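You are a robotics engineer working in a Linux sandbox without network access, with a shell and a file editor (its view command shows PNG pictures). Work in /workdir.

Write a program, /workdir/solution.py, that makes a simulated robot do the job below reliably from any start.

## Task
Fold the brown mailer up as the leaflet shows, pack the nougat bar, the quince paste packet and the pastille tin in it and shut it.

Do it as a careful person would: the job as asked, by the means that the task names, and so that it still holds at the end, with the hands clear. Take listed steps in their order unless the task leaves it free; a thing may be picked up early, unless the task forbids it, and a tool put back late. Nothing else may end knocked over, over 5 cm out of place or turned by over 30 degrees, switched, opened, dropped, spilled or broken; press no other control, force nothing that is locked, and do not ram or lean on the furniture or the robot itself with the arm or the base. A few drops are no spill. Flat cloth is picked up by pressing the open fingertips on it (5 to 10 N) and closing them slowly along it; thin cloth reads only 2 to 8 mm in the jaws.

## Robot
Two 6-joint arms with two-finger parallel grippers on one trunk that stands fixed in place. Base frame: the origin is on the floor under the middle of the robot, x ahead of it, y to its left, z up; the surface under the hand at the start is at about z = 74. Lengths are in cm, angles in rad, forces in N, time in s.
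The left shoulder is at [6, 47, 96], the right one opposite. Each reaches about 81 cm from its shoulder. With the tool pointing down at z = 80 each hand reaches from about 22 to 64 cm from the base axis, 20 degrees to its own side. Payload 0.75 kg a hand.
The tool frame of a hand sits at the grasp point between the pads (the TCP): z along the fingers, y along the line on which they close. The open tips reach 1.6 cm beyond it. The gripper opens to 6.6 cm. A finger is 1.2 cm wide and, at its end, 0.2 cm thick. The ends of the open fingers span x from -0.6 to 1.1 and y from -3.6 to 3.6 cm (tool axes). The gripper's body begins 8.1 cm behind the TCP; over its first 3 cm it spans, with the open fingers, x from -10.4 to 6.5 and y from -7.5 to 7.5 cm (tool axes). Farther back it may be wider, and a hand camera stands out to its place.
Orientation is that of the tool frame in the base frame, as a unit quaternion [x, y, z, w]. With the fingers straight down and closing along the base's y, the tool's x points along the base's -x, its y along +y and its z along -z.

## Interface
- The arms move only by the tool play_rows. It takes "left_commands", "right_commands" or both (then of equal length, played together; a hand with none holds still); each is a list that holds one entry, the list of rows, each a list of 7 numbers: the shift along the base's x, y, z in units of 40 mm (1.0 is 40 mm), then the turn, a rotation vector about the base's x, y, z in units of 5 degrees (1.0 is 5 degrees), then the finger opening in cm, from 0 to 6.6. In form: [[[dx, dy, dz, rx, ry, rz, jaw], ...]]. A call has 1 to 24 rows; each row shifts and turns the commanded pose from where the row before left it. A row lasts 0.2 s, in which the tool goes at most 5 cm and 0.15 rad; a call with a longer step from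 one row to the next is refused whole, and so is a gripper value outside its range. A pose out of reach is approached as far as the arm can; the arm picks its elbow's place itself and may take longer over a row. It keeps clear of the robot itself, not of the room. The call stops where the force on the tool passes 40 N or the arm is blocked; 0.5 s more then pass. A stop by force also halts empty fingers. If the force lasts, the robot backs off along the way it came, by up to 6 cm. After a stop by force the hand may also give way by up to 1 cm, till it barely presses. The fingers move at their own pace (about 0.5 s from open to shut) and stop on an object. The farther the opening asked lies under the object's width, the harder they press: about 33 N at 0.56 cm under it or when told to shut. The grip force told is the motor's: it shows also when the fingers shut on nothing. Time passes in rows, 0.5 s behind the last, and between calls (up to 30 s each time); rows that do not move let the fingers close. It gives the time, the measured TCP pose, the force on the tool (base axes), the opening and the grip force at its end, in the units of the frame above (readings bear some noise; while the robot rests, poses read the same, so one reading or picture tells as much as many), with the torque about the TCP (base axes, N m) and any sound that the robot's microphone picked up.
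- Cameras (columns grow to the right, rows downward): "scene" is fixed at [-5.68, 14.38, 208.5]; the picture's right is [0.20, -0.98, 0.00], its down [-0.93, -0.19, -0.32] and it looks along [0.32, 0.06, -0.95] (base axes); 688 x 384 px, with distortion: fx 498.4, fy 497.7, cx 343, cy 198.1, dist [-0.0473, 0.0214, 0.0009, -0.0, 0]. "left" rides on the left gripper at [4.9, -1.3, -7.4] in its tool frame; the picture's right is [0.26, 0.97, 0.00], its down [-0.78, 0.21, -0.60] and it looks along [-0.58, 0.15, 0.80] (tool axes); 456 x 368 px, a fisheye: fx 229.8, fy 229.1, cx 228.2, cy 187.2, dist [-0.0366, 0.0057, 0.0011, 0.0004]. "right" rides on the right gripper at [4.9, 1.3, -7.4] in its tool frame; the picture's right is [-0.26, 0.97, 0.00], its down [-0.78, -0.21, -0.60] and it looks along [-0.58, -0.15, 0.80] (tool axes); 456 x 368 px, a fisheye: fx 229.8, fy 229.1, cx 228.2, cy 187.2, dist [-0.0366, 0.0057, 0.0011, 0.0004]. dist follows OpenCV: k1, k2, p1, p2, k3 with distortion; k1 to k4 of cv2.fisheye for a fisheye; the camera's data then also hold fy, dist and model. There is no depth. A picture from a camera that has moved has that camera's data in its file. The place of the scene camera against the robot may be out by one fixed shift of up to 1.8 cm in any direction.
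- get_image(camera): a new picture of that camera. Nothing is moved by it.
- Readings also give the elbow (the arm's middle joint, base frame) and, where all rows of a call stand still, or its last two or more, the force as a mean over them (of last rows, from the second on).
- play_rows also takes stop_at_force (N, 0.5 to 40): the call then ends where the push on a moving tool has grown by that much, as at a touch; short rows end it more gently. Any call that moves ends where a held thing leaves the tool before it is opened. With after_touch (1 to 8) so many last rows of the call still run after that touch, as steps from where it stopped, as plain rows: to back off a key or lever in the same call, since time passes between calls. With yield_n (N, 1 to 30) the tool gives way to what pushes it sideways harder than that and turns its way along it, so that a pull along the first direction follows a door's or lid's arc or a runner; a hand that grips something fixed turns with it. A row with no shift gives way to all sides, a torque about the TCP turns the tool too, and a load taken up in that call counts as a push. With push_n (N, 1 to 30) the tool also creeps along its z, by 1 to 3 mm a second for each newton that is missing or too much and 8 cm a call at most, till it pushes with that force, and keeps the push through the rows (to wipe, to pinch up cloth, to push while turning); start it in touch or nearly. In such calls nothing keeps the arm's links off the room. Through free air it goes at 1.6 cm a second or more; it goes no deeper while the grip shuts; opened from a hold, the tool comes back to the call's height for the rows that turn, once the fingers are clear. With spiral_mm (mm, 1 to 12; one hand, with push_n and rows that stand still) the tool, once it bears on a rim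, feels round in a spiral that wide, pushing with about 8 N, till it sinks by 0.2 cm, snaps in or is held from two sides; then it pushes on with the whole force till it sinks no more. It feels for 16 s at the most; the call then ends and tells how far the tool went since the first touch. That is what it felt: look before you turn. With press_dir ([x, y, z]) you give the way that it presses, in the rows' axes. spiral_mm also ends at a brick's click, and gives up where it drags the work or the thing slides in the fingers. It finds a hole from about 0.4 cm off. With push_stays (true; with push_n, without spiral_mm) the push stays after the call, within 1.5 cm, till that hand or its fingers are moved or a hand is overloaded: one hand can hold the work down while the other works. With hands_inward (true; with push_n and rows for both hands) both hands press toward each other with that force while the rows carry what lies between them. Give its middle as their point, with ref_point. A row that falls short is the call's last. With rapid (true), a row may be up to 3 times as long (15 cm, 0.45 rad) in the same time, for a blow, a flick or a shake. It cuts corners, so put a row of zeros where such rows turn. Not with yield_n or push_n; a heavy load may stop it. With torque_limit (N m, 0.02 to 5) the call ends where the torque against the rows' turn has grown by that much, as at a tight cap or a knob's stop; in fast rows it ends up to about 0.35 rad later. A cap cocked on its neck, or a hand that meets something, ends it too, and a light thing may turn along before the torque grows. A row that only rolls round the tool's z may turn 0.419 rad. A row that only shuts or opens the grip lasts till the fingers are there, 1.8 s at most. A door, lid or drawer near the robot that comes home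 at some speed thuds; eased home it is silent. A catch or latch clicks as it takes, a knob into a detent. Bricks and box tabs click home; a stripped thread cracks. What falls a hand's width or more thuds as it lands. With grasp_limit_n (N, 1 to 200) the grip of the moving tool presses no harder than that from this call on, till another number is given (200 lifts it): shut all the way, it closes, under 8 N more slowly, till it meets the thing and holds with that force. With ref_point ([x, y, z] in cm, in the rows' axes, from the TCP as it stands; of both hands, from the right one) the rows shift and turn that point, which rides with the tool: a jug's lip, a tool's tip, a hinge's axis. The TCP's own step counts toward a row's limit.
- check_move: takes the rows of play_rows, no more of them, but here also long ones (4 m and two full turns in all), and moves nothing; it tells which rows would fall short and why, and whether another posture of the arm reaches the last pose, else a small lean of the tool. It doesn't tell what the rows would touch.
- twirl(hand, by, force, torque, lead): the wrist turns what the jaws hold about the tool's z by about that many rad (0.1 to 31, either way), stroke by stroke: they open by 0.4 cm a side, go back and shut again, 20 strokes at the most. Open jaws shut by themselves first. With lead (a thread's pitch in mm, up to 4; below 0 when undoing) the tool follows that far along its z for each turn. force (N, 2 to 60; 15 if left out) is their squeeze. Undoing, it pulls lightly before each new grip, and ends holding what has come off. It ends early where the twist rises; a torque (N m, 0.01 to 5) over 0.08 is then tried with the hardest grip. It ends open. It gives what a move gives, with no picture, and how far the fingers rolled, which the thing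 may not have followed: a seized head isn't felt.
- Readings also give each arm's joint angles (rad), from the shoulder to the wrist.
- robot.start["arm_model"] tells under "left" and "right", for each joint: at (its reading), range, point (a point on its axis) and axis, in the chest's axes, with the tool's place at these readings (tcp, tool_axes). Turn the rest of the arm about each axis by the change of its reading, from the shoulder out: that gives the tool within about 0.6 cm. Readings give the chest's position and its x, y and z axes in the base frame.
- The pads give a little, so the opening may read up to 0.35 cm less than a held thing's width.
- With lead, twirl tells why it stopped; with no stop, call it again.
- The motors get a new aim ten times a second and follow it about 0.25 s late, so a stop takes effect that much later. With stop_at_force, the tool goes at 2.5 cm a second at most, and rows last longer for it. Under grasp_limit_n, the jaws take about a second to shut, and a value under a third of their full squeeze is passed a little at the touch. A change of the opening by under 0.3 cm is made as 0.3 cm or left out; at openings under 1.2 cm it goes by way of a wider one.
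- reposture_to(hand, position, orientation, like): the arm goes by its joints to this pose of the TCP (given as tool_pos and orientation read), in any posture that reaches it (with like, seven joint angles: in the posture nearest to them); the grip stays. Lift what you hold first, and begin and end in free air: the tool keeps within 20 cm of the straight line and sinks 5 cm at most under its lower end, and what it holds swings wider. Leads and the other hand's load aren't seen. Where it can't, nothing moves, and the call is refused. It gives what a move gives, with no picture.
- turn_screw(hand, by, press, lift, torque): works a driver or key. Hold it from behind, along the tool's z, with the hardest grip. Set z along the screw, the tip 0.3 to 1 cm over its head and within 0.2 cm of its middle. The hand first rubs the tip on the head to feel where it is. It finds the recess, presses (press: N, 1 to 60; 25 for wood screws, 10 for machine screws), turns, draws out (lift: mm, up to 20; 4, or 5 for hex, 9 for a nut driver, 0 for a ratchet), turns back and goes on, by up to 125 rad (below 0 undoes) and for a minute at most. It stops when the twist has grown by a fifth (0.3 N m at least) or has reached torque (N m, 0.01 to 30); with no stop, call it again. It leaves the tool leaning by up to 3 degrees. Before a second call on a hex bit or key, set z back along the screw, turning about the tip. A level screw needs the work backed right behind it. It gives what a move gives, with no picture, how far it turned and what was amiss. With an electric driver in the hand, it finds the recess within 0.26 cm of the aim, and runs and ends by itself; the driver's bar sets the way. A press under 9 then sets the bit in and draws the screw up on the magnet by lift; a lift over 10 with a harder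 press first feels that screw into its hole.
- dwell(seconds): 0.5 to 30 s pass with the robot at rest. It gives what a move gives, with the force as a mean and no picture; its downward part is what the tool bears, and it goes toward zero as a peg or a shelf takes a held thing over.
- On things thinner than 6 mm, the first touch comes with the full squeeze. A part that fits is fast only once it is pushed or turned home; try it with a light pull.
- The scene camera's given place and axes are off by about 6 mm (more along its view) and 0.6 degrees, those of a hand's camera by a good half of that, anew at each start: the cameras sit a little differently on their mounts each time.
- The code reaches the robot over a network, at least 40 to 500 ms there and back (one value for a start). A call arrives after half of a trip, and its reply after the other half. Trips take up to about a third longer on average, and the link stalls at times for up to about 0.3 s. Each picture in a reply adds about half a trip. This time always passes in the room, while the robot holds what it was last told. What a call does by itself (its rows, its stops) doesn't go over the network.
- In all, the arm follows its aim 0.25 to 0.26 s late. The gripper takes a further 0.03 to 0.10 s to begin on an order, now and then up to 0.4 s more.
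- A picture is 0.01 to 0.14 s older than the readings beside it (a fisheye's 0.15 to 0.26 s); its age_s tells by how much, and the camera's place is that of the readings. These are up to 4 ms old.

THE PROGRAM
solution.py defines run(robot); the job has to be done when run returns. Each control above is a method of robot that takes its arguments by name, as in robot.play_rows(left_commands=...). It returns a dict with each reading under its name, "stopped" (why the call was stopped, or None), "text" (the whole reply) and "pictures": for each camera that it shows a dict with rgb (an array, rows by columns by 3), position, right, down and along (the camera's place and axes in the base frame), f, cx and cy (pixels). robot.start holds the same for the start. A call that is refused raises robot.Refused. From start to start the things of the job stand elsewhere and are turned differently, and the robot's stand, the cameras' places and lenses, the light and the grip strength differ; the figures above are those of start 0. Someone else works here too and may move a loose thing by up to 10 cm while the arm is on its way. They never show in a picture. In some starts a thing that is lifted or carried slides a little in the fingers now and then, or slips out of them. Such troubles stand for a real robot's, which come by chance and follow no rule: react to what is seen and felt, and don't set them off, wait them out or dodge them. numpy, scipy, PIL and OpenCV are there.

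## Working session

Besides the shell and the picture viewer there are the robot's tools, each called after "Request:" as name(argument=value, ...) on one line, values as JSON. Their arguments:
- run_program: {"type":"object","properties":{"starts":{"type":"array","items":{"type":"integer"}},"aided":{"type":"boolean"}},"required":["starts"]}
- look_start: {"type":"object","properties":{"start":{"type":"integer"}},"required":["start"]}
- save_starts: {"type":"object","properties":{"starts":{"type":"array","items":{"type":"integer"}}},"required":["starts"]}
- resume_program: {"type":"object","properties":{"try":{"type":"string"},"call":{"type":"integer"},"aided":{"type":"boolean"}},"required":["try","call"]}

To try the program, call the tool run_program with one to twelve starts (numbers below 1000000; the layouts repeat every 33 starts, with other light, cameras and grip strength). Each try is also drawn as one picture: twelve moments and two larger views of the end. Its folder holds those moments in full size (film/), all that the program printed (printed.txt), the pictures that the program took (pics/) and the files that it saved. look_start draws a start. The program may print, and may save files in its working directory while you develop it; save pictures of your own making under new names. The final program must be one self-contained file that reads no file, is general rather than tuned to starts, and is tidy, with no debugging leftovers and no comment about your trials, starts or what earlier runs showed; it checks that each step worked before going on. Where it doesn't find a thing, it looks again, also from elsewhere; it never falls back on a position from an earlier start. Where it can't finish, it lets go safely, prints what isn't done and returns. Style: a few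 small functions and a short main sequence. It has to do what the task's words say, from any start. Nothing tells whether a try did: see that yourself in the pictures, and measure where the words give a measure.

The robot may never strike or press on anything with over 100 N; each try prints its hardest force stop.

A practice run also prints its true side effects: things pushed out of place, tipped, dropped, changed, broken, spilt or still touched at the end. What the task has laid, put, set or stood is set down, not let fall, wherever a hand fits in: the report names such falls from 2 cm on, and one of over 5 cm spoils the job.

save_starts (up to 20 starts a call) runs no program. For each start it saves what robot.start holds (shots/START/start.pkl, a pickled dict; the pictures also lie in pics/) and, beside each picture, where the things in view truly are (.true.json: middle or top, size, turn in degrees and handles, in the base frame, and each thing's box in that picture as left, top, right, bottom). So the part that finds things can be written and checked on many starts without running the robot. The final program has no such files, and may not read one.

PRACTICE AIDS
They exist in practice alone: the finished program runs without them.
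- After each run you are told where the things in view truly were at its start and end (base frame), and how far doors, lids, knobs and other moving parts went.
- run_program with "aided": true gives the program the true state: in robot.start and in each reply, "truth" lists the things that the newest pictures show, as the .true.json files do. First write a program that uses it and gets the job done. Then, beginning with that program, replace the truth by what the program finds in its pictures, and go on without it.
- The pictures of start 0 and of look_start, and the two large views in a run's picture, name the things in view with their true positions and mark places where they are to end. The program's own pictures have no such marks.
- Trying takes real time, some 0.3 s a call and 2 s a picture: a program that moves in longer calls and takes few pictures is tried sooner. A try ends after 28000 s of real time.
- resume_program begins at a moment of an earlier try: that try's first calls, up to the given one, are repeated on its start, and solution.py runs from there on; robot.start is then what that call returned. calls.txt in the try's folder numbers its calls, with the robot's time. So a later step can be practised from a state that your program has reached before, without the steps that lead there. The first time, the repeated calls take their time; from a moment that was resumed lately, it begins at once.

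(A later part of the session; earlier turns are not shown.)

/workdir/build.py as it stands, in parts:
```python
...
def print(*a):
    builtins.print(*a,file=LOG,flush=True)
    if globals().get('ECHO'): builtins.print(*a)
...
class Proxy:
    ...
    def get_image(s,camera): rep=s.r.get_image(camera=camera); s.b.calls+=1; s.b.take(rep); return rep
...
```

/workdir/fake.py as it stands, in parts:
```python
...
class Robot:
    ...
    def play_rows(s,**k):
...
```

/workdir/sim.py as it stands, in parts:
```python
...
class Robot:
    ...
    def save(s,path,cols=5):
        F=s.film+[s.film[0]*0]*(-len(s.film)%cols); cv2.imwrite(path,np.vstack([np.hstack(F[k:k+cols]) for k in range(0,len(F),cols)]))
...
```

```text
truly, parts that move: brown mailer front wall turns from 90 (shut) to 0 (open) degrees: 0 at the start, 0 to 146.8 on the way, 89.2 at the end; brown mailer right outer wall turns from 90 (shut) to 0 (open) degrees: -0 at the start, -0 to 92.9 on the way, 89.6 at the end; brown mailer right front ear turns from 90 (shut) to 0 (open) degrees: -0 at the start, -27.9 to 169.6 on the way, 89.5 at the end; brown mailer right wall top turns from 90 (shut) to 0 (open) degrees: 0 at the start, -0.2 to 98.1 on the way, 92 at the end; brown mailer back wall turns from 90 (shut) to 0 (open) degrees: -0 at the start, -0 to 137.1 on the way, 89.1 at the end; brown mailer right back ear turns from 90 (shut) to 0 (open) degrees: 0 at the start, -4.6 to 161.9 on the way, 89.5 at the end; brown mailer right inner wall turns from 90 (shut) to 0 (open) degrees: 0 at the start, 0 to 106.6 on the way, 87.4 at the end; brown mailer left front ear turns from 90 (shut) to 0 (open) degrees: -0 at the start, -27.9 to 158.4 on the way, 89.5 at the end
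fold the right ears: not far enough
a move was stopped: stopped in row 7 (left hand): the force on the tool passed its limit at 40 N (the readings are from after the stop); the commanded pose is now the measured one
the pastille tin is not in the fingers
the pastille tin is not in the fingers
the pastille tin is not in the fingers
the pastille tin is not in the fingers
the pastille tin is not in the fingers
the pastille tin is not in the fingers
the pastille tin is not in the fingers
the pastille tin is not in the fingers
the pastille tin is not in the fingers
could not pack the pastille tin. Not done: packing, the flaps of the lid, shutting the lid.

start 400: the program ran to its end; ended at 1159 s after 606 calls; force stops 0; side effects: none; picture: runs/061_start400/film.png
truly, at the start (base frame, cm): brown mailer middle [31.5, -9.8, 74.1], turned -142.0 degrees; nougat bar middle [50.2, 17.8, 74.8], turned -140.0 degrees; brown mailer inside top [31.7, -10.1, 74.3], turned -142.0 degrees; quince paste packet middle [30.5, -42.0, 74.8], turned -97.0 degrees; pastille tin middle [63.2, 7.7, 74.8], turned -126.0 degrees; brown mailer left front ear middle [35.2, 4.2, 74.1], turned to -0.0 degrees (shut 90.0, open 0.0); brown mailer left outer wall middle [41.4, -2.0, 74.1], turned to -0.0 degrees (shut 90.0, open 0.0); brown mailer left wall top middle [44.3, 0.2, 74.1], turned to 0.0 degrees (shut 90.0, open 0.0); brown mailer front wall middle [26.0, -2.7, 74.1], turned to 0.0 degrees (shut 90.0, open 0.0); brown mailer left inner wall middle [47.0, 2.3, 74.1], turned to 0.0 degrees (shut 90.0, open 0.0); brown mailer left back ear middle [45.9, -9.6, 74.1], turned to 0.0 degrees (shut 90.0, open 0.0); brown mailer back wall middle [36.9, -16.8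, 74.1], turned to -0.0 degrees (shut 90.0, open 0.0); brown mailer lid middle [42.3, -23.7, 74.1], turned to -0.0 degrees (shut 90.0, open 0.0); brown mailer right back ear middle [27.7, -23.7, 74.1], turned to 0.0 degrees (shut 90.0, open 0.0); brown mailer right lid wing middle [33.9, -30.2, 74.1], turned to 0.0 degrees (shut 90.0, open 0.0); brown mailer right front ear middle [17.0, -9.9, 74.1], turned to -0.0 degrees (shut 90.0, open 0.0)
truly, at the end (base frame, cm): brown mailer right wall top middle [33.1, -10.3, 80.6], turned to 93.7 degrees (shut 90.0, open 0.0); brown mailer left wall top middle [34.2, 7.7, 80.6], turned to 92.9 degrees (shut 90.0, open 0.0); brown mailer right outer wall middle [33.1, -10.6, 77.4], turned to 89.6 degrees (shut 90.0, open 0.0); brown mailer right inner wall middle [33.1, -9.9, 77.4], turned to 85.7 degrees (shut 90.0, open 0.0); brown mailer right lid wing middle [33.3, -8.9, 78.1], turned to 103.3 degrees (shut 90.0, open 0.0); brown mailer left outer wall middle [34.2, 8.1, 77.4], turned to 89.6 degrees (shut 90.0, open 0.0); brown mailer left inner wall middle [34.2, 7.4, 77.4], turned to 86.5 degrees (shut 90.0, open 0.0); brown mailer left lid wing middle [34.3, 6.4, 78.1], turned to 103.1 degrees (shut 90.0, open 0.0); brown mailer lid middle [33.7, -1.3, 80.4], turned to 91.4 degrees (shut 90.0, open 0.0); brown mailer tuck flap middle [28.3, -0.9, 77.3], turned to 88.2 degrees (shut 90.0, open 0.0); brown mailer front wall middle [28.0, -0.9, 77.4], turned to 89.4 degrees (shut 90.0, open 0.0); brown mailer back wall middle [39.2, -1.6, 77.4], turned to 91.0 degrees (shut 90.0, open 0.0)
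truly, parts that move: brown mailer left front ear turns from 90 (shut) to 0 (open) degrees: -0 at the start, -29.5 to 158.5 on the way, 89.5 at the end; brown mailer left outer wall turns from 90 (shut) to 0 (open) degrees: -0 at the start, -0.3 to 90.4 on the way, 89.6 at the end; brown mailer left wall top turns from 90 (shut) to 0 (open) degrees: 0 at the start, -0.7 to 98.2 on the way, 92.9 at the end; brown mailer front wall turns from 90 (shut) to 0 (open) degrees: 0 at the start, 0 to 147.5 on the way, 89.4 at the end; brown mailer left inner wall turns from 90 (shut) to 0 (open) degrees: 0 at the start, 0 to 110.9 on the way, 86.5 at the end; brown mailer left back ear turns from 90 (shut) to 0 (open) degrees: 0 at the start, -4.9 to 162.7 on the way, 89.5 at the end; brown mailer back wall turns from 90 (shut) to 0 (open) degrees: -0 at the start, -0 to 137.3 on the way, 91 at the end; brown mailer lid turns from 90 (shut) to 0 (open) degrees: -0 at the start, -82.1 to 91.5 on the way, 91.4 at the end
the quince paste packet is not in the fingers
The mailer is folded, packed and shut.

start 406: the program ran to its end; ended at 1218 s after 640 calls; force stops 0; side effects: none; picture: runs/061_start406/film.png
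truly, at the start (base frame, cm): brown mailer middle [30.1, -4.1, 74.1], turned -130.0 degrees; nougat bar middle [61.1, -6.2, 74.8], turned 155.0 degrees; brown mailer inside top [30.4, -4.3, 74.3], turned -130.0 degrees; quince paste packet middle [25.0, -41.5, 74.8], turned 110.0 degrees; pastille tin middle [56.1, 4.8, 74.8], turned 66.0 degrees; brown mailer right lid wing middle [37.0, -23.5, 74.1], turned to 0.0 degrees (shut 90.0, open 0.0); brown mailer left outer wall middle [38.1, 5.6, 74.1], turned to -0.0 degrees (shut 90.0, open 0.0); brown mailer left wall top middle [40.4, 8.4, 74.1], turned to 0.0 degrees (shut 90.0, open 0.0); brown mailer left front ear middle [30.7, 10.4, 74.1], turned to -0.0 degrees (shut 90.0, open 0.0); brown mailer right back ear middle [29.5, -18.5, 74.1], turned to 0.0 degrees (shut 90.0, open 0.0); brown mailer left inner wall middle [42.7, 11.1, 74.1], turned to 0.0 degrees (shut 90.0, open 0.0); brown mailer lid middle [43.7, -15.3, 74.1], turned to -0.0 degrees (shut 90.0, open 0.0); brown mailer left back ear middle [44.2, -0.8, 74.1], turned to 0.0 degrees (shut 90.0, open 0.0); brown mailer tuck flap middle [50.1, -20.7, 74.1], turned to -0.0 degrees (shut 90.0, open 0.0); brown mailer front wall middle [23.3, 1.6, 74.1], turned to -0.0 degrees (shut 90.0, open 0.0); brown mailer back wall middle [37.0, -9.8, 74.1], turned to -0.0 degrees (shut 90.0, open 0.0)
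truly, at the end (base frame, cm): brown mailer middle [33.7, -0.8, 74.1], turned -92.0 degrees; brown mailer right wall top middle [33.4, -9.9, 80.6], turned to 93.3 degrees (shut 90.0, open 0.0); brown mailer left wall top middle [34.0, 8.2, 80.6], turned to 93.9 degrees (shut 90.0, open 0.0); brown mailer right outer wall middle [33.4, -10.2, 77.4], turned to 89.6 degrees (shut 90.0, open 0.0); brown mailer left outer wall middle [34.0, 8.5, 77.4], turned to 89.6 degrees (shut 90.0, open 0.0); brown mailer right inner wall middle [33.4, -9.5, 77.4], turned to 86.1 degrees (shut 90.0, open 0.0); brown mailer right lid wing middle [33.5, -8.5, 78.1], turned to 103.2 degrees (shut 90.0, open 0.0); brown mailer left inner wall middle [34.0, 7.8, 77.4], turned to 85.5 degrees (shut 90.0, open 0.0); brown mailer left lid wing middle [34.1, 6.8, 78.1], turned to 103.1 degrees (shut 90.0, open 0.0); brown mailer lid middle [33.7, -0.8, 80.4], turned to 91.3 degrees (shut 90.0, open 0.0); brown mailer tuck flap middle [28.3, -0.6, 77.3], turned to 88.3 degrees (shut 90.0, open 0.0); brown mailer front wall middle [28.0, -0.6, 77.4], turned to 89.2 degrees (shut 90.0, open 0.0); brown mailer back wall middle [39.3, -1.0, 77.4], turned to 91.1 degrees (shut 90.0, open 0.0)
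truly, parts that move: brown mailer right lid wing turns from 90 (shut) to 0 (open) degrees: 0 at the start, 0 to 172 on the way, 103.2 at the end; brown mailer left outer wall turns from 90 (shut) to 0 (open) degrees: -0 at the start, -0.1 to 90.4 on the way, 89.6 at the end; brown mailer left wall top turns from 90 (shut) to 0 (open) degrees: 0 at the start, 0 to 98.1 on the way, 93.9 at the end; brown mailer left front ear turns from 90 (shut) to 0 (open) degrees: -0 at the start, -31 to 157.7 on the way, 89.5 at the end; brown mailer right back ear turns from 90 (shut) to 0 (open) degrees: 0 at the start, -1.4 to 159.5 on the way, 89.5 at the end; brown mailer left inner wall turns from 90 (shut) to 0 (open) degrees: 0 at the start, 0 to 100.3 on the way, 85.5 at the end; brown mailer lid turns from 90 (shut) to 0 (open) degrees: -0 at the start, -81.2 to 91.3 on the way, 91.3 at the end; brown mailer left back ear turns from 90 (shut) to 0 (open) degrees: 0 at the start, -1.4 to 161.5 on the way, 89.5 at the end
crease the front wall: not far enough
crease the front wall: not far enough
crease the front wall: not far enough
fold the right ears: not far enough
The mailer is folded, packed and shut.

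start 407: the program ran to its end; ended at 1073 s after 498 calls; force stops 0; side effects: none; picture: runs/061_start407/film.png
truly, at the start (base frame, cm): brown mailer middle [30.4, 11.7, 74.1], turned -84.0 degrees; nougat bar middle [25.1, 45.6, 74.8], turned 41.0 degrees; brown mailer inside top [30.8, 11.7, 74.3], turned -84.0 degrees; quince paste packet middle [42.0, -17.4, 74.8], turned -169.0 degrees; pastille tin middle [41.0, 38.5, 74.8], turned 26.0 degrees; brown mailer right outer wall middle [31.7, -0.9, 74.1], turned to -0.0 degrees (shut 90.0, open 0.0); brown mailer right front ear middle [22.8, -0.6, 74.1], turned to -0.0 degrees (shut 90.0, open 0.0); brown mailer front wall middle [21.6, 10.8, 74.1], turned to 0.0 degrees (shut 90.0, open 0.0); brown mailer right wall top middle [32.0, -4.4, 74.1], turned to 0.0 degrees (shut 90.0, open 0.0); brown mailer right back ear middle [40.3, 1.1, 74.1], turned to 0.0 degrees (shut 90.0, open 0.0); brown mailer right inner wall middle [32.4, -7.9, 74.1], turned to 0.0 degrees (shut 90.0, open 0.0); brown mailer back wall middle [39.3, 12.5, 74.1], turned to -0.0 degrees (shut 90.0, open 0.0); brown mailer left front ear middle [20.6, 22.3, 74.1], turned to -0.0 degrees (shut 90.0, open 0.0); brown mailer left outer wall middle [29.2, 24.2, 74.1], turned to -0.0 degrees (shut 90.0, open 0.0); brown mailer right lid wing middle [49.0, 2.8, 74.1], turned to 0.0 degrees (shut 90.0, open 0.0); brown mailer left inner wall middle [28.5, 31.3, 74.1], turned to 0.0 degrees (shut 90.0, open 0.0)
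truly, at the end (base frame, cm): brown mailer middle [33.7, -1.2, 74.1], turned -95.0 degrees; brown mailer right wall top middle [32.9, -10.2, 80.6], turned to 93.4 degrees (shut 90.0, open 0.0); brown mailer left wall top middle [34.4, 7.8, 80.6], turned to 92.9 degrees (shut 90.0, open 0.0); brown mailer right outer wall middle [32.9, -10.5, 77.4], turned to 89.6 degrees (shut 90.0, open 0.0); brown mailer right inner wall middle [32.9, -9.8, 77.4], turned to 86.0 degrees (shut 90.0, open 0.0); brown mailer left outer wall middle [34.4, 8.1, 77.4], turned to 89.6 degrees (shut 90.0, open 0.0); brown mailer right lid wing middle [33.1, -8.8, 78.1], turned to 103.2 degrees (shut 90.0, open 0.0); brown mailer left inner wall middle [34.4, 7.4, 77.4], turned to 86.4 degrees (shut 90.0, open 0.0); brown mailer left lid wing middle [34.4, 6.4, 78.1], turned to 103.0 degrees (shut 90.0, open 0.0); brown mailer lid middle [33.7, -1.2, 80.4], turned to 91.2 degrees (shut 90.0, open 0.0); brown mailer front wall middle [28.0, -0.7, 77.4], turned to 89.2 degrees (shut 90.0, open 0.0); brown mailer tuck flap middle [28.3, -0.7, 77.3], turned to 88.4 degrees (shut 90.0, open 0.0); brown mailer back wall middle [39.2, -1.6, 77.4], turned to 91.2 degrees (shut 90.0, open 0.0); leaflet middle [67.0, 43.8, 87.3], turned -94.0 degrees
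truly, parts that move: brown mailer right outer wall turns from 90 (shut) to 0 (open) degrees: -0 at the start, -0.1 to 94.1 on the way, 89.6 at the end; brown mailer right front ear turns from 90 (shut) to 0 (open) degrees: -0 at the start, -34.5 to 172 on the way, 89.5 at the end; brown mailer front wall turns from 90 (shut) to 0 (open) degrees: 0 at the start, 0 to 148.6 on the way, 89.2 at the end; brown mailer right wall top turns from 90 (shut) to 0 (open) degrees: 0 at the start, -0.1 to 98.1 on the way, 93.4 at the end; brown mailer right back ear turns from 90 (shut) to 0 (open) degrees: 0 at the start, -3 to 162.3 on the way, 89.5 at the end; brown mailer right inner wall turns from 90 (shut) to 0 (open) degrees: 0 at the start, 0 to 102.9 on the way, 86 at the end; brown mailer back wall turns from 90 (shut) to 0 (open) degrees: -0 at the start, -0.2 to 136.1 on the way, 91.2 at the end; brown mailer left front ear turns from 90 (shut) to 0 (open) degrees: -0 at the start, -34.5 to 159.5 on the way, 89.5 at the end
the quince paste packet is not in the fingers
The mailer is folded, packed and shut.

start 412: the program ran to its end; ended at 999 s after 486 calls; force stops 0; side effects: none; picture: runs/061_start412/film.png
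truly, at the start (base frame, cm): brown mailer middle [26.8, 9.8, 74.1], turned -114.0 degrees; nougat bar middle [38.2, 50.1, 74.8], turned -70.0 degrees; brown mailer inside top [27.2, 9.6, 74.3], turned -114.0 degrees; quince paste packet middle [44.3, -15.2, 74.8], turned 159.0 degrees; pastille tin middle [40.8, 35.6, 74.8], turned 130.0 degrees; brown mailer right back ear middle [30.1, -4.3, 74.1], turned to 0.0 degrees (shut 90.0, open 0.0); brown mailer right outer wall middle [21.7, -1.7, 74.1], turned to -0.0 degrees (shut 90.0, open 0.0); brown mailer back wall middle [35.0, 6.1, 74.1], turned to -0.0 degrees (shut 90.0, open 0.0); brown mailer right wall top middle [20.2, -5.0, 74.1], turned to 0.0 degrees (shut 90.0, open 0.0); brown mailer right lid wing middle [38.6, -7.1, 74.1], turned to 0.0 degrees (shut 90.0, open 0.0); brown mailer right inner wall middle [18.8, -8.2, 74.1], turned to 0.0 degrees (shut 90.0, open 0.0); brown mailer lid middle [42.9, 2.6, 74.1], turned to -0.0 degrees (shut 90.0, open 0.0); brown mailer right front ear middle [14.1, 2.9, 74.1], turned to -0.0 degrees (shut 90.0, open 0.0); brown mailer front wall middle [18.7, 13.4, 74.1], turned to 0.0 degrees (shut 90.0, open 0.0); brown mailer left back ear middle [39.5, 16.7, 74.1], turned to 0.0 degrees (shut 90.0, open 0.0); brown mailer tuck flap middle [50.6, -0.8, 74.1], turned to -0.0 degrees (shut 90.0, open 0.0)
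truly, at the end (base frame, cm): brown mailer right wall top middle [33.6, -9.8, 80.6], turned to 93.3 degrees (shut 90.0, open 0.0); brown mailer left wall top middle [35.1, 8.2, 80.6], turned to 93.2 degrees (shut 90.0, open 0.0); brown mailer right outer wall middle [33.6, -10.1, 77.4], turned to 89.6 degrees (shut 90.0, open 0.0); brown mailer right inner wall middle [33.7, -9.4, 77.4], turned to 86.1 degrees (shut 90.0, open 0.0); brown mailer right lid wing middle [33.9, -8.4, 78.1], turned to 103.3 degrees (shut 90.0, open 0.0); brown mailer left outer wall middle [35.2, 8.5, 77.4], turned to 89.6 degrees (shut 90.0, open 0.0); brown mailer left inner wall middle [35.1, 7.8, 77.4], turned to 86.2 degrees (shut 90.0, open 0.0); brown mailer left lid wing middle [35.1, 6.8, 78.1], turned to 103.1 degrees (shut 90.0, open 0.0); brown mailer lid middle [34.4, -0.8, 80.4], turned to 91.3 degrees (shut 90.0, open 0.0); brown mailer front wall middle [28.7, -0.3, 77.4], turned to 89.2 degrees (shut 90.0, open 0.0); brown mailer tuck flap middle [29.0, -0.4, 77.3], turned to 88.3 degrees (shut 90.0, open 0.0); brown mailer back wall middle [40.0, -1.3, 77.4], turned to 91.1 degrees (shut 90.0, open 0.0); leaflet middle [66.5, 44.3, 87.3], turned -91.0 degrees
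truly, parts that move: brown mailer right back ear turns from 90 (shut) to 0 (open) degrees: 0 at the start, 0 to 162.9 on the way, 89.5 at the end; brown mailer right outer wall turns from 90 (shut) to 0 (open) degrees: -0 at the start, -0 to 92.3 on the way, 89.6 at the end; brown mailer back wall turns from 90 (shut) to 0 (open) degrees: -0 at the start, -0.1 to 132.5 on the way, 91.1 at the end; brown mailer right wall top turns from 90 (shut) to 0 (open) degrees: 0 at the start, -0.4 to 98 on the way, 93.3 at the end; brown mailer right lid wing turns from 90 (shut) to 0 (open) degrees: 0 at the start, -4.1 to 172 on the way, 103.3 at the end; brown mailer right inner wall turns from 90 (shut) to 0 (open) degrees: 0 at the start, 0 to 101.5 on the way, 86.1 at the end; brown mailer lid turns from 90 (shut) to 0 (open) degrees: -0 at the start, -78.6 to 91.3 on the way, 91.3 at the end; brown mailer right front ear turns from 90 (shut) to 0 (open) degrees: -0 at the start, -27.9 to 166.6 on the way, 89.5 at the end
crease the front wall: not far enough
The mailer is folded, packed and shut.

start 414: the program ran to its end; ended at 828 s after 444 calls; force stops 0; side effects: none; picture: runs/061_start414/film.png
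truly, at the start (base frame, cm): brown mailer middle [29.3, 23.0, 74.1], turned -113.0 degrees; nougat bar middle [29.7, 46.0, 74.8], turned -111.0 degrees; brown mailer inside top [29.7, 22.8, 74.3], turned -113.0 degrees; quince paste packet middle [28.3, -17.8, 74.8], turned -105.0 degrees; pastille tin middle [46.3, 54.6, 74.8], turned -117.0 degrees; brown mailer right inner wall middle [21.5, 4.9, 74.1], turned to 0.0 degrees (shut 90.0, open 0.0); brown mailer right back ear middle [32.8, 8.9, 74.1], turned to 0.0 degrees (shut 90.0, open 0.0); brown mailer right wall top middle [22.9, 8.1, 74.1], turned to 0.0 degrees (shut 90.0, open 0.0); brown mailer right outer wall middle [24.3, 11.4, 74.1], turned to -0.0 degrees (shut 90.0, open 0.0); brown mailer right lid wing middle [41.3, 6.2, 74.1], turned to 0.0 degrees (shut 90.0, open 0.0); brown mailer left inner wall middle [37.1, 41.1, 74.1], turned to 0.0 degrees (shut 90.0, open 0.0); brown mailer right front ear middle [16.7, 15.9, 74.1], turned to -0.0 degrees (shut 90.0, open 0.0); brown mailer left wall top middle [35.7, 37.8, 74.1], turned to 0.0 degrees (shut 90.0, open 0.0); brown mailer back wall middle [37.5, 19.4, 74.1], turned to -0.0 degrees (shut 90.0, open 0.0); brown mailer left front ear middle [25.8, 37.0, 74.1], turned to -0.0 degrees (shut 90.0, open 0.0); brown mailer left outer wall middle [34.3, 34.5, 74.1], turned to -0.0 degrees (shut 90.0, open 0.0)
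truly, at the end (base frame, cm): brown mailer right wall top middle [33.7, -10.4, 80.6], turned to 93.5 degrees (shut 90.0, open 0.0); brown mailer left wall top middle [34.9, 7.6, 80.6], turned to 93.1 degrees (shut 90.0, open 0.0); brown mailer right outer wall middle [33.7, -10.7, 77.4], turned to 89.6 degrees (shut 90.0, open 0.0); brown mailer left outer wall middle [34.9, 8.0, 77.4], turned to 89.6 degrees (shut 90.0, open 0.0); brown mailer right inner wall middle [33.8, -10.0, 77.4], turned to 85.9 degrees (shut 90.0, open 0.0); brown mailer right front ear middle [30.6, -10.2, 77.3], turned to 89.5 degrees (shut 90.0, open 0.0); brown mailer right lid wing middle [33.9, -9.0, 78.1], turned to 103.2 degrees (shut 90.0, open 0.0); brown mailer left inner wall middle [34.9, 7.2, 77.4], turned to 86.3 degrees (shut 90.0, open 0.0); brown mailer left lid wing middle [34.9, 6.3, 78.1], turned to 103.1 degrees (shut 90.0, open 0.0); brown mailer lid middle [34.3, -1.4, 80.4], turned to 91.2 degrees (shut 90.0, open 0.0); brown mailer tuck flap middle [28.9, -1.0, 77.3], turned to 88.4 degrees (shut 90.0, open 0.0); brown mailer front wall middle [28.6, -1.0, 77.4], turned to 89.2 degrees (shut 90.0, open 0.0); brown mailer back wall middle [39.9, -1.7, 77.4], turned to 91.2 degrees (shut 90.0, open 0.0); leaflet middle [66.7, 43.9, 87.3], turned -94.0 degrees
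truly, parts that move: brown mailer right inner wall turns from 90 (shut) to 0 (open) degrees: 0 at the start, 0 to 98.7 on the way, 85.9 at the end; brown mailer right back ear turns from 90 (shut) to 0 (open) degrees: 0 at the start, -4.1 to 170.2 on the way, 89.5 at the end; brown mailer right wall top turns from 90 (shut) to 0 (open) degrees: 0 at the start, -0.1 to 98.1 on the way, 93.5 at the end; brown mailer right outer wall turns from 90 (shut) to 0 (open) degrees: -0 at the start, -0 to 91.9 on the way, 89.6 at the end; brown mailer right lid wing turns from 90 (shut) to 0 (open) degrees: 0 at the start, -2.6 to 172 on the way, 103.2 at the end; brown mailer left inner wall turns from 90 (shut) to 0 (open) degrees: 0 at the start, 0 to 97.4 on the way, 86.3 at the end; brown mailer right front ear turns from 90 (shut) to 0 (open) degrees: -0 at the start, -33 to 172 on the way, 89.5 at the end; brown mailer left wall top turns from 90 (shut) to 0 (open) degrees: 0 at the start, -0.1 to 98.1 on the way, 93.1 at the end
The mailer is folded, packed and shut.

start 417: the program ran to its end; ended at 940 s after 498 calls; force stops 0; side effects: none; picture: runs/061_start417/film.png
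truly, at the start (base frame, cm): brown mailer middle [29.7, 8.6, 74.1], turned -73.0 degrees; nougat bar middle [25.4, 48.2, 74.8], turned 92.0 degrees; brown mailer inside top [30.1, 8.7, 74.3], turned -73.0 degrees; quince paste packet middle [50.8, -12.9, 74.8], turned 6.0 degrees; pastille tin middle [43.3, 46.4, 74.8], turned 168.0 degrees; brown mailer right outer wall middle [33.5, -3.4, 74.1], turned to -0.0 degrees (shut 90.0, open 0.0); brown mailer front wall middle [21.2, 5.9, 74.1], turned to 0.0 degrees (shut 90.0, open 0.0); brown mailer right front ear middle [24.8, -5.0, 74.1], turned to -0.0 degrees (shut 90.0, open 0.0); brown mailer right wall top middle [34.5, -6.9, 74.1], turned to 0.0 degrees (shut 90.0, open 0.0); brown mailer back wall middle [38.2, 11.2, 74.1], turned to -0.0 degrees (shut 90.0, open 0.0); brown mailer right back ear middle [41.5, 0.2, 74.1], turned to 0.0 degrees (shut 90.0, open 0.0); brown mailer right inner wall middle [35.6, -10.2, 74.1], turned to 0.0 degrees (shut 90.0, open 0.0); brown mailer left front ear middle [17.9, 17.0, 74.1], turned to -0.0 degrees (shut 90.0, open 0.0); brown mailer left outer wall middle [26.0, 20.6, 74.1], turned to -0.0 degrees (shut 90.0, open 0.0); brown mailer left back ear middle [34.7, 22.2, 74.1], turned to 0.0 degrees (shut 90.0, open 0.0); brown mailer right lid wing middle [49.7, 3.7, 74.1], turned to 0.0 degrees (shut 90.0, open 0.0)
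truly, at the end (base frame, cm): brown mailer middle [33.5, -1.8, 74.1], turned -95.0 degrees; brown mailer right wall top middle [32.7, -10.8, 80.6], turned to 93.1 degrees (shut 90.0, open 0.0); brown mailer left wall top middle [34.4, 7.2, 80.6], turned to 92.9 degrees (shut 90.0, open 0.0); brown mailer right outer wall middle [32.7, -11.1, 77.4], turned to 89.6 degrees (shut 90.0, open 0.0); brown mailer left outer wall middle [34.4, 7.5, 77.4], turned to 89.6 degrees (shut 90.0, open 0.0); brown mailer right inner wall middle [32.8, -10.4, 77.4], turned to 86.3 degrees (shut 90.0, open 0.0); brown mailer right front ear middle [29.6, -10.5, 77.3], turned to 89.5 degrees (shut 90.0, open 0.0); brown mailer right lid wing middle [33.0, -9.4, 78.1], turned to 103.2 degrees (shut 90.0, open 0.0); brown mailer left inner wall middle [34.3, 6.8, 77.4], turned to 86.5 degrees (shut 90.0, open 0.0); brown mailer left lid wing middle [34.3, 5.8, 78.1], turned to 103.1 degrees (shut 90.0, open 0.0); brown mailer lid middle [33.6, -1.8, 80.4], turned to 91.2 degrees (shut 90.0, open 0.0); brown mailer tuck flap middle [28.2, -1.3, 77.3], turned to 88.4 degrees (shut 90.0, open 0.0); brown mailer front wall middle [27.9, -1.3, 77.4], turned to 89.2 degrees (shut 90.0, open 0.0); brown mailer back wall middle [39.1, -2.3, 77.4], turned to 91.2 degrees (shut 90.0, open 0.0)
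truly, parts that move: brown mailer right outer wall turns from 90 (shut) to 0 (open) degrees: -0 at the start, -0 to 92.7 on the way, 89.6 at the end; brown mailer front wall turns from 90 (shut) to 0 (open) degrees: 0 at the start, 0 to 148.2 on the way, 89.2 at the end; brown mailer right front ear turns from 90 (shut) to 0 (open) degrees: -0 at the start, -32.6 to 171.2 on the way, 89.5 at the end; brown mailer right wall top turns from 90 (shut) to 0 (open) degrees: 0 at the start, -0.4 to 98.1 on the way, 93.1 at the end; brown mailer back wall turns from 90 (shut) to 0 (open) degrees: -0 at the start, -0 to 138.1 on the way, 91.2 at the end; brown mailer right back ear turns from 90 (shut) to 0 (open) degrees: 0 at the start, -6.5 to 172 on the way, 89.5 at the end; brown mailer right inner wall turns from 90 (shut) to 0 (open) degrees: 0 at the start, 0 to 99.5 on the way, 86.3 at the end; brown mailer left front ear turns from 90 (shut) to 0 (open) degrees: -0 at the start, -32.6 to 156.5 on the way, 89.5 at the end
The mailer is folded, packed and shut.

start 422: the program ran to its end; ended at 853 s after 466 calls; force stops 0; side effects: none; picture: runs/061_start422/film.png
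truly, at the start (base frame, cm): brown mailer middle [35.4, 8.8, 74.1], turned -106.0 degrees; nougat bar middle [24.3, 36.8, 74.8], turned -24.0 degrees; brown mailer inside top [35.8, 8.7, 74.3], turned -106.0 degrees; quince paste packet middle [24.2, -23.4, 74.8], turned -14.0 degrees; pastille tin middle [45.0, 44.9, 74.8], turned -174.0 degrees; brown mailer right front ear middle [23.7, 0.2, 74.1], turned to -0.0 degrees (shut 90.0, open 0.0); brown mailer right outer wall middle [31.8, -3.3, 74.1], turned to -0.0 degrees (shut 90.0, open 0.0); brown mailer right wall top middle [30.8, -6.7, 74.1], turned to 0.0 degrees (shut 90.0, open 0.0); brown mailer front wall middle [26.9, 11.3, 74.1], turned to 0.0 degrees (shut 90.0, open 0.0); brown mailer right inner wall middle [29.8, -10.1, 74.1], turned to 0.0 degrees (shut 90.0, open 0.0); brown mailer right back ear middle [40.6, -4.7, 74.1], turned to 0.0 degrees (shut 90.0, open 0.0); brown mailer back wall middle [43.9, 6.3, 74.1], turned to -0.0 degrees (shut 90.0, open 0.0); brown mailer left front ear middle [30.2, 22.3, 74.1], turned to -0.0 degrees (shut 90.0, open 0.0); brown mailer left outer wall middle [38.9, 20.9, 74.1], turned to -0.0 degrees (shut 90.0, open 0.0); brown mailer left inner wall middle [41.0, 27.7, 74.1], turned to 0.0 degrees (shut 90.0, open 0.0); brown mailer right lid wing middle [49.3, -6.4, 74.1], turned to 0.0 degrees (shut 90.0, open 0.0)
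truly, at the end (base frame, cm): brown mailer middle [34.5, -1.0, 74.1], turned -95.0 degrees; brown mailer right wall top middle [33.8, -10.0, 80.6], turned to 93.4 degrees (shut 90.0, open 0.0); brown mailer left wall top middle [35.2, 7.9, 80.6], turned to 93.3 degrees (shut 90.0, open 0.0); brown mailer right outer wall middle [33.8, -10.4, 77.4], turned to 89.6 degrees (shut 90.0, open 0.0); brown mailer left outer wall middle [35.2, 8.3, 77.4], turned to 89.6 degrees (shut 90.0, open 0.0); brown mailer right inner wall middle [33.8, -9.7, 77.4], turned to 86.0 degrees (shut 90.0, open 0.0); brown mailer right lid wing middle [34.0, -8.7, 78.1], turned to 103.3 degrees (shut 90.0, open 0.0); brown mailer left inner wall middle [35.2, 7.6, 77.4], turned to 86.1 degrees (shut 90.0, open 0.0); brown mailer left lid wing middle [35.2, 6.6, 78.1], turned to 103.1 degrees (shut 90.0, open 0.0); brown mailer lid middle [34.5, -1.1, 80.4], turned to 91.4 degrees (shut 90.0, open 0.0); brown mailer front wall middle [28.8, -0.6, 77.4], turned to 89.3 degrees (shut 90.0, open 0.0); brown mailer tuck flap middle [29.1, -0.6, 77.3], turned to 88.2 degrees (shut 90.0, open 0.0); brown mailer back wall middle [40.1, -1.5, 77.4], turned to 91.0 degrees (shut 90.0, open 0.0); leaflet middle [67.4, 40.9, 87.3], turned -90.0 degrees
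truly, parts that move: brown mailer right front ear turns from 90 (shut) to 0 (open) degrees: -0 at the start, -39.3 to 172 on the way, 89.5 at the end; brown mailer right outer wall turns from 90 (shut) to 0 (open) degrees: -0 at the start, -0 to 92.1 on the way, 89.6 at the end; brown mailer right wall top turns from 90 (shut) to 0 (open) degrees: 0 at the start, -0.6 to 98 on the way, 93.4 at the end; brown mailer front wall turns from 90 (shut) to 0 (open) degrees: 0 at the start, 0 to 149.7 on the way, 89.3 at the end; brown mailer right inner wall turns from 90 (shut) to 0 (open) degrees: 0 at the start, 0 to 100 on the way, 86 at the end; brown mailer right back ear turns from 90 (shut) to 0 (open) degrees: 0 at the start, -1.4 to 156.3 on the way, 89.5 at the end; brown mailer back wall turns from 90 (shut) to 0 (open) degrees: -0 at the start, -0 to 135.1 on the way, 91 at the end; brown mailer left front ear turns from 90 (shut) to 0 (open) degrees: -0 at the start, -39.3 to 155.4 on the way, 89.5 at the end
the pastille tin is not in the fingers
The mailer is folded, packed and shut.

start 426: the program ran to its end; ended at 1211 s after 666 calls; force stops 1, the hardest at 40 N; side effects: none; picture: runs/061_start426/film.png
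truly, at the start (base frame, cm): brown mailer middle [31.2, -10.9, 74.1], turned -159.0 degrees; nougat bar middle [62.9, 7.7, 74.8], turned 20.0 degrees; brown mailer inside top [31.3, -11.3, 74.3], turned -159.0 degrees; quince paste packet middle [24.8, -42.6, 74.8], turned -121.0 degrees; pastille tin middle [58.4, -12.9, 74.8], turned 37.0 degrees; brown mailer left front ear middle [38.8, 1.3, 74.1], turned to -0.0 degrees (shut 90.0, open 0.0); brown mailer tuck flap middle [40.4, -35.3, 74.1], turned to -0.0 degrees (shut 90.0, open 0.0); brown mailer lid middle [37.4, -27.4, 74.1], turned to -0.0 degrees (shut 90.0, open 0.0); brown mailer front wall middle [28.0, -2.7, 74.1], turned to 0.0 degrees (shut 90.0, open 0.0); brown mailer right lid wing middle [27.5, -31.2, 74.1], turned to 0.0 degrees (shut 90.0, open 0.0); brown mailer left outer wall middle [42.9, -6.5, 74.1], turned to -0.0 degrees (shut 90.0, open 0.0); brown mailer left wall top middle [46.3, -5.2, 74.1], turned to 0.0 degrees (shut 90.0, open 0.0); brown mailer back wall middle [34.3, -19.3, 74.1], turned to -0.0 degrees (shut 90.0, open 0.0); brown mailer left lid wing middle [47.4, -23.7, 74.1], turned to 0.0 degrees (shut 90.0, open 0.0); brown mailer left inner wall middle [49.6, -3.9, 74.1], turned to 0.0 degrees (shut 90.0, open 0.0); brown mailer right back ear middle [23.5, -23.2, 74.1], turned to 0.0 degrees (shut 90.0, open 0.0)
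truly, at the end (base frame, cm): brown mailer left wall top middle [34.5, 7.8, 80.6], turned to 93.1 degrees (shut 90.0, open 0.0); brown mailer right wall top middle [33.2, -10.2, 80.6], turned to 93.0 degrees (shut 90.0, open 0.0); brown mailer left outer wall middle [34.6, 8.1, 77.4], turned to 89.6 degrees (shut 90.0, open 0.0); brown mailer right outer wall middle [33.1, -10.6, 77.4], turned to 89.6 degrees (shut 90.0, open 0.0); brown mailer left inner wall middle [34.5, 7.4, 77.4], turned to 86.3 degrees (shut 90.0, open 0.0); brown mailer left lid wing middle [34.5, 6.4, 78.1], turned to 103.1 degrees (shut 90.0, open 0.0); brown mailer right inner wall middle [33.2, -9.9, 77.4], turned to 86.3 degrees (shut 90.0, open 0.0); brown mailer right lid wing middle [33.4, -8.9, 78.1], turned to 103.2 degrees (shut 90.0, open 0.0); brown mailer lid middle [33.9, -1.2, 80.4], turned to 91.2 degrees (shut 90.0, open 0.0); brown mailer front wall middle [28.2, -0.8, 77.4], turned to 89.2 degrees (shut 90.0, open 0.0); brown mailer tuck flap middle [28.5, -0.8, 77.3], turned to 88.4 degrees (shut 90.0, open 0.0); brown mailer back wall middle [39.4, -1.7, 77.4], turned to 91.2 degrees (shut 90.0, open 0.0)
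truly, parts that move: brown mailer left front ear turns from 90 (shut) to 0 (open) degrees: -0 at the start, -54.1 to 156.4 on the way, 89.5 at the end; brown mailer tuck flap turns from 90 (shut) to 0 (open) degrees: -0 at the start, -0 to 115 on the way, 88.4 at the end; brown mailer lid turns from 90 (shut) to 0 (open) degrees: -0 at the start, -80.1 to 91.3 on the way, 91.2 at the end; brown mailer front wall turns from 90 (shut) to 0 (open) degrees: 0 at the start, 0 to 153.7 on the way, 89.2 at the end; brown mailer right lid wing turns from 90 (shut) to 0 (open) degrees: 0 at the start, 0 to 172 on the way, 103.2 at the end; brown mailer left outer wall turns from 90 (shut) to 0 (open) degrees: -0 at the start, -0.1 to 90.4 on the way, 89.6 at the end; brown mailer left wall top turns from 90 (shut) to 0 (open) degrees: 0 at the start, -0.1 to 98.1 on the way, 93.1 at the end; brown mailer back wall turns from 90 (shut) to 0 (open) degrees: -0 at the start, -0 to 134.2 on the way, 91.2 at the end
crease the front wall: not far enough
fold the back wall: a move was stopped: stopped in row 5 (right hand): the force on the tool passed its limit at 40 N (the readings are from after the stop) (hand on the other arm); the commanded pose is now the measured one
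fold the right ears: not far enough
the quince paste packet is not in the fingers
The mailer is folded, packed and shut.

start 439: the program ran to its end; ended at 1184 s after 600 calls; force stops 0; side effects: none; picture: runs/061_start439/film.png
truly, at the start (base frame, cm): brown mailer middle [30.1, -4.1, 74.1], turned -130.0 degrees; nougat bar middle [61.1, -6.2, 74.8], turned 155.0 degrees; brown mailer inside top [30.4, -4.3, 74.3], turned -130.0 degrees; quince paste packet middle [25.0, -41.6, 74.8], turned 110.0 degrees; pastille tin middle [56.1, 4.8, 74.8], turned 66.0 degrees; brown mailer left outer wall middle [38.1, 5.6, 74.1], turned to -0.0 degrees (shut 90.0, open 0.0); brown mailer left wall top middle [40.4, 8.4, 74.1], turned to 0.0 degrees (shut 90.0, open 0.0); brown mailer left front ear middle [30.7, 10.4, 74.1], turned to -0.0 degrees (shut 90.0, open 0.0); brown mailer left back ear middle [44.2, -0.8, 74.1], turned to 0.0 degrees (shut 90.0, open 0.0); brown mailer left inner wall middle [42.7, 11.1, 74.1], turned to 0.0 degrees (shut 90.0, open 0.0); brown mailer front wall middle [23.3, 1.6, 74.1], turned to -0.0 degrees (shut 90.0, open 0.0); brown mailer back wall middle [37.0, -9.8, 74.1], turned to -0.0 degrees (shut 90.0, open 0.0); brown mailer right lid wing middle [36.9, -23.5, 74.1], turned to 0.0 degrees (shut 90.0, open 0.0); brown mailer left lid wing middle [50.5, -7.2, 74.1], turned to 0.0 degrees (shut 90.0, open 0.0); brown mailer right back ear middle [29.5, -18.5, 74.1], turned to 0.0 degrees (shut 90.0, open 0.0); brown mailer lid middle [43.7, -15.3, 74.1], turned to -0.0 degrees (shut 90.0, open 0.0)
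truly, at the end (base frame, cm): brown mailer middle [34.6, -1.1, 74.1], turned -95.0 degrees; brown mailer right wall top middle [33.8, -10.0, 80.6], turned to 93.3 degrees (shut 90.0, open 0.0); brown mailer left wall top middle [35.3, 7.9, 80.6], turned to 93.1 degrees (shut 90.0, open 0.0); brown mailer right outer wall middle [33.8, -10.4, 77.4], turned to 89.6 degrees (shut 90.0, open 0.0); brown mailer right inner wall middle [33.8, -9.7, 77.4], turned to 86.0 degrees (shut 90.0, open 0.0); brown mailer right lid wing middle [34.0, -8.7, 78.1], turned to 103.3 degrees (shut 90.0, open 0.0); brown mailer left outer wall middle [35.4, 8.3, 77.4], turned to 89.6 degrees (shut 90.0, open 0.0); brown mailer left inner wall middle [35.3, 7.6, 77.4], turned to 86.2 degrees (shut 90.0, open 0.0); brown mailer left lid wing middle [35.3, 6.6, 78.1], turned to 103.0 degrees (shut 90.0, open 0.0); brown mailer lid middle [34.6, -1.1, 80.4], turned to 91.2 degrees (shut 90.0, open 0.0); brown mailer front wall middle [28.9, -0.6, 77.4], turned to 89.2 degrees (shut 90.0, open 0.0); brown mailer tuck flap middle [29.2, -0.6, 77.3], turned to 88.4 degrees (shut 90.0, open 0.0); brown mailer back wall middle [40.1, -1.5, 77.4], turned to 91.2 degrees (shut 90.0, open 0.0)
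truly, parts that move: brown mailer left outer wall turns from 90 (shut) to 0 (open) degrees: -0 at the start, -0.2 to 90.4 on the way, 89.6 at the end; brown mailer left wall top turns from 90 (shut) to 0 (open) degrees: 0 at the start, -0.3 to 98.1 on the way, 93.1 at the end; brown mailer left front ear turns from 90 (shut) to 0 (open) degrees: -0 at the start, -32.7 to 156.8 on the way, 89.5 at the end; brown mailer left back ear turns from 90 (shut) to 0 (open) degrees: 0 at the start, -4.4 to 163.5 on the way, 89.5 at the end; brown mailer left inner wall turns from 90 (shut) to 0 (open) degrees: 0 at the start, 0 to 99.7 on the way, 86.2 at the end; brown mailer front wall turns from 90 (shut) to 0 (open) degrees: -0 at the start, -0 to 148.2 on the way, 89.2 at the end; brown mailer back wall turns from 90 (shut) to 0 (open) degrees: -0 at the start, -0.1 to 137 on the way, 91.2 at the end; brown mailer right lid wing turns from 90 (shut) to 0 (open) degrees: 0 at the start, 0 to 172 on the way, 103.3 at the end
crease the front wall: not far enough
fold the right ears: not far enough
The mailer is folded, packed and shut.
```

```bash
cd /workdir && sed -n '395,480p' runs/061_start398/calls.txt | awk '{printf "%s:%s:%s  ",$1,$2,substr($4,1,4)}'; echo; ls runs/061_start398/pics | grep png | tail -105 | head -62 | tr '\n' ' '; python - <<'E'
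from PIL import Image, ImageDraw
import glob,os
fs=sorted(glob.glob('runs/061_start398/pics/*.png'))[-30:]
L=[f for f in fs if 'left' in f][-6:]; S=[f for f in fs if 'scene' in f][-3:-1]
W=Image.new('RGB',(688*2,384+368*2))
for i,n in enumerate(S):
    im=Image.open(n).convert('RGB'); ImageDraw.Draw(im).text((5,5),os.path.basename(n),fill=(255,0,0)); W.paste(im,(688*i,0))
for i,n in enumerate(L):
    im=Image.open(n).convert('RGB'); ImageDraw.Draw(im).text((5,5),os.path.basename(n),fill=(255,0,0)); W.paste(im,(456*(i%3),384+368*(i//3)))
W.save('v398.png')
E
```

```text
395:695.2:play  396:695.2:get_  397:695.4:get_  398:695.5:get_  399:695.9:get_  400:696.1:get_  401:696.3:get_  402:701.9:play  403:703.9:play  404:709.4:play  405:711.7:play  406:711.8:get_  407:715.9:play  408:719.1:play  409:720.7:play  410:725.1:play  411:725.2:get_  412:725.3:get_  413:725.5:get_  414:725.9:get_  415:728.6:play  416:730.6:play  417:731.6:play  418:733.4:play  419:733.5:get_  420:733.7:get_  421:733.9:get_  422:739.5:play  423:743.1:play  424:743.1:get_  425:743.3:get_  426:743.4:get_  427:743.9:get_  428:744.1:get_  429:744.4:get_  430:750.0:play  431:752.2:play  432:756.6:play  433:756.7:get_  434:760.9:play  435:767.3:play  436:768.9:play  437:774.4:play  438:775.3:play  439:776.3:play  440:781.8:play  441:783.8:play  442:783.9:get_  443:784.0:get_  444:784.1:get_  445:784.6:get_  446:784.9:get_  447:785.1:get_  448:791.0:play  449:792.9:play  450:797.4:play  451:797.4:get_  452:801.8:play  453:808.2:play  454:809.8:play  455:815.2:play  456:816.2:play  457:817.2:play  458:822.7:play  459:824.7:play  460:824.7:get_  461:824.9:get_  462:825.0:get_  463:825.4:get_  464:825.7:get_  465:825.9:get_  466:831.6:play  467:833.6:play  468:838.0:play  469:838.1:get_  470:842.2:play  471:848.6:play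  472:850.2:play  473:855.6:play  474:856.6:play  475:857.6:play  476:863.1:play  477:865.1:play  478:865.2:get_  479:865.3:get_  480:865.4:get_  
373_scene.png 374_left.png 375_right.png 376_scene.png 377_left.png 378_right.png 379_scene.png 380_left.png 381_right.png 385_left.png 389_left.png 398_scene.png 399_left.png 400_right.png 401_scene.png 402_left.png 403_right.png 407_left.png 412_scene.png 413_left.png 414_right.png 415_left.png 420_scene.png 421_left.png 422_right.png 425_scene.png 426_left.png 427_right.png 428_scene.png 429_left.png 430_right.png 435_right.png 440_scene.png 441_left.png 442_right.png 443_right.png 448_scene.png 449_left.png 450_right.png 453_scene.png 454_left.png 455_right.png 456_scene.png 457_left.png 458_right.png 462_left.png 472_scene.png 473_left.png 474_right.png 475_scene.png 476_left.png 477_right.png 481_left.png 490_scene.png 491_left.png 492_right.png 493_scene.png 494_left.png 495_right.png 499_left.png 508_scene.png 509_left.png 
```

View /workdir/v398.png

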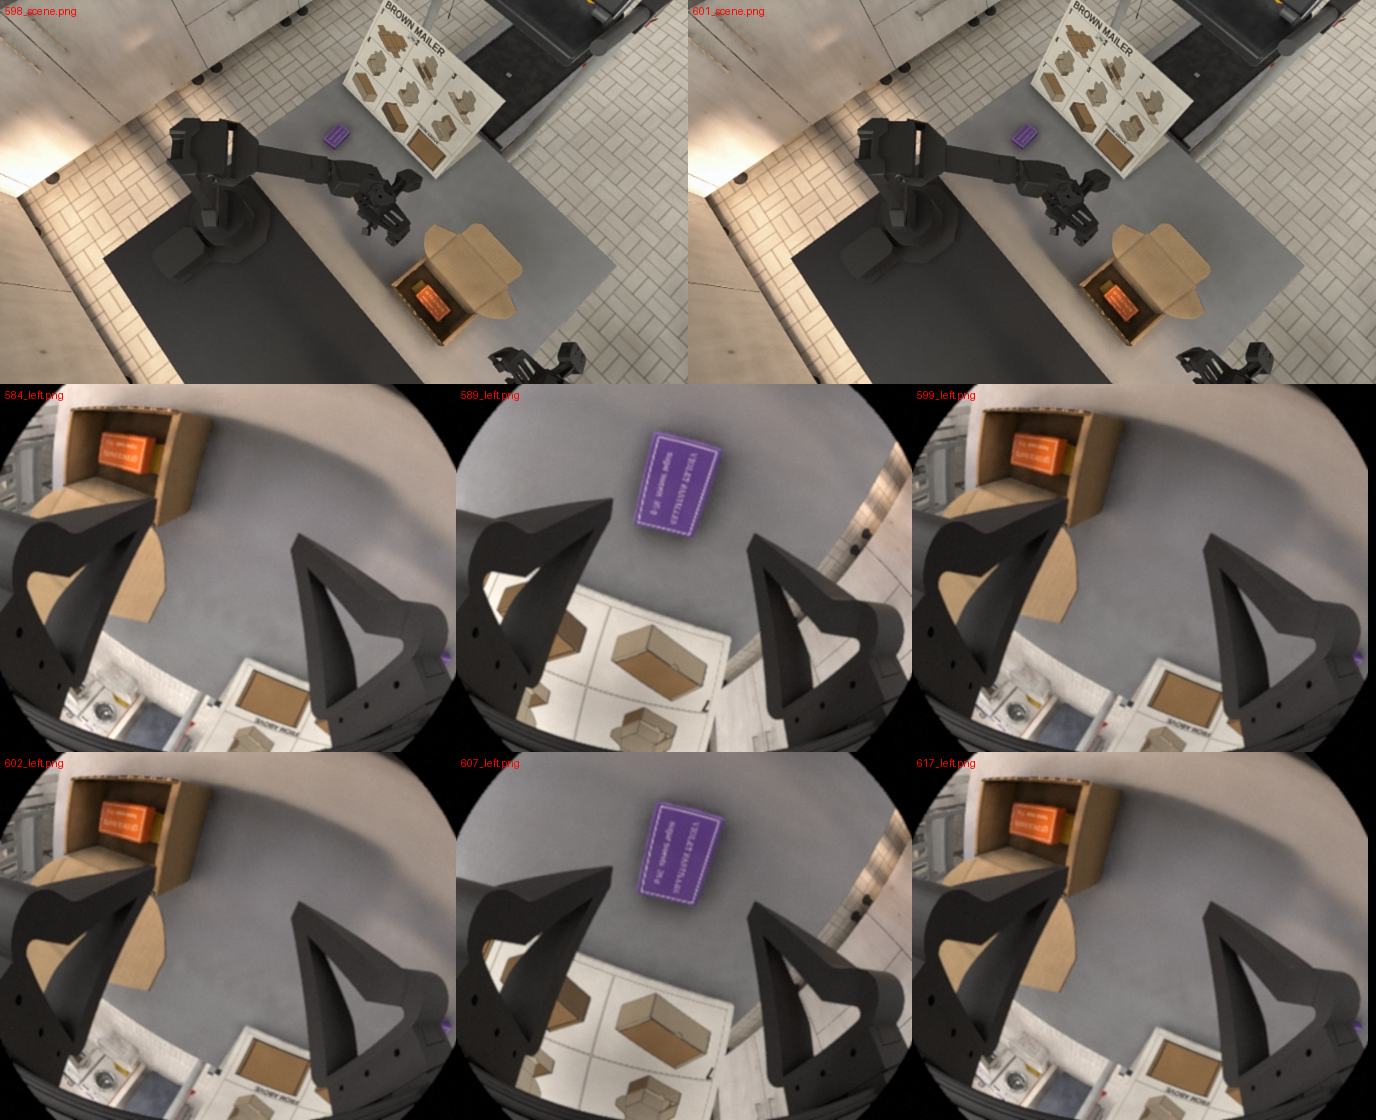

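```bash
cd /workdir && cat > solution.py <<'E'
def show(tag, r):
    print(tag, r['time_s'], r['left_tool_pos'], r['left_force'], r['left_opening'], r['left_grasp_force'], r['stopped'])
def run(robot):
    show('down', robot.start)
    robot.get_image(camera='left')
    show('grip', robot.play_rows(left_commands=[[[0, 0, 0, 0, 0, 0, 0]] * 5], grasp_limit_n=7))
    for k in range(5):
        r = robot.play_rows(left_commands=[[[0, 0, 0.1, 0, 0, 0, 0]] + [[0, 0, 0, 0, 0, 0, 0]] * 4])
        show('rise', r)
        if r['left_opening'] < 5:
            break
    robot.get_image(camera='left')
    show('lift', robot.play_rows(left_commands=[[[0, 0, 0.5, 0, 0, 0, 0]] * 4]))
    robot.get_image(camera='left')
E
```

```text
(no output)
```

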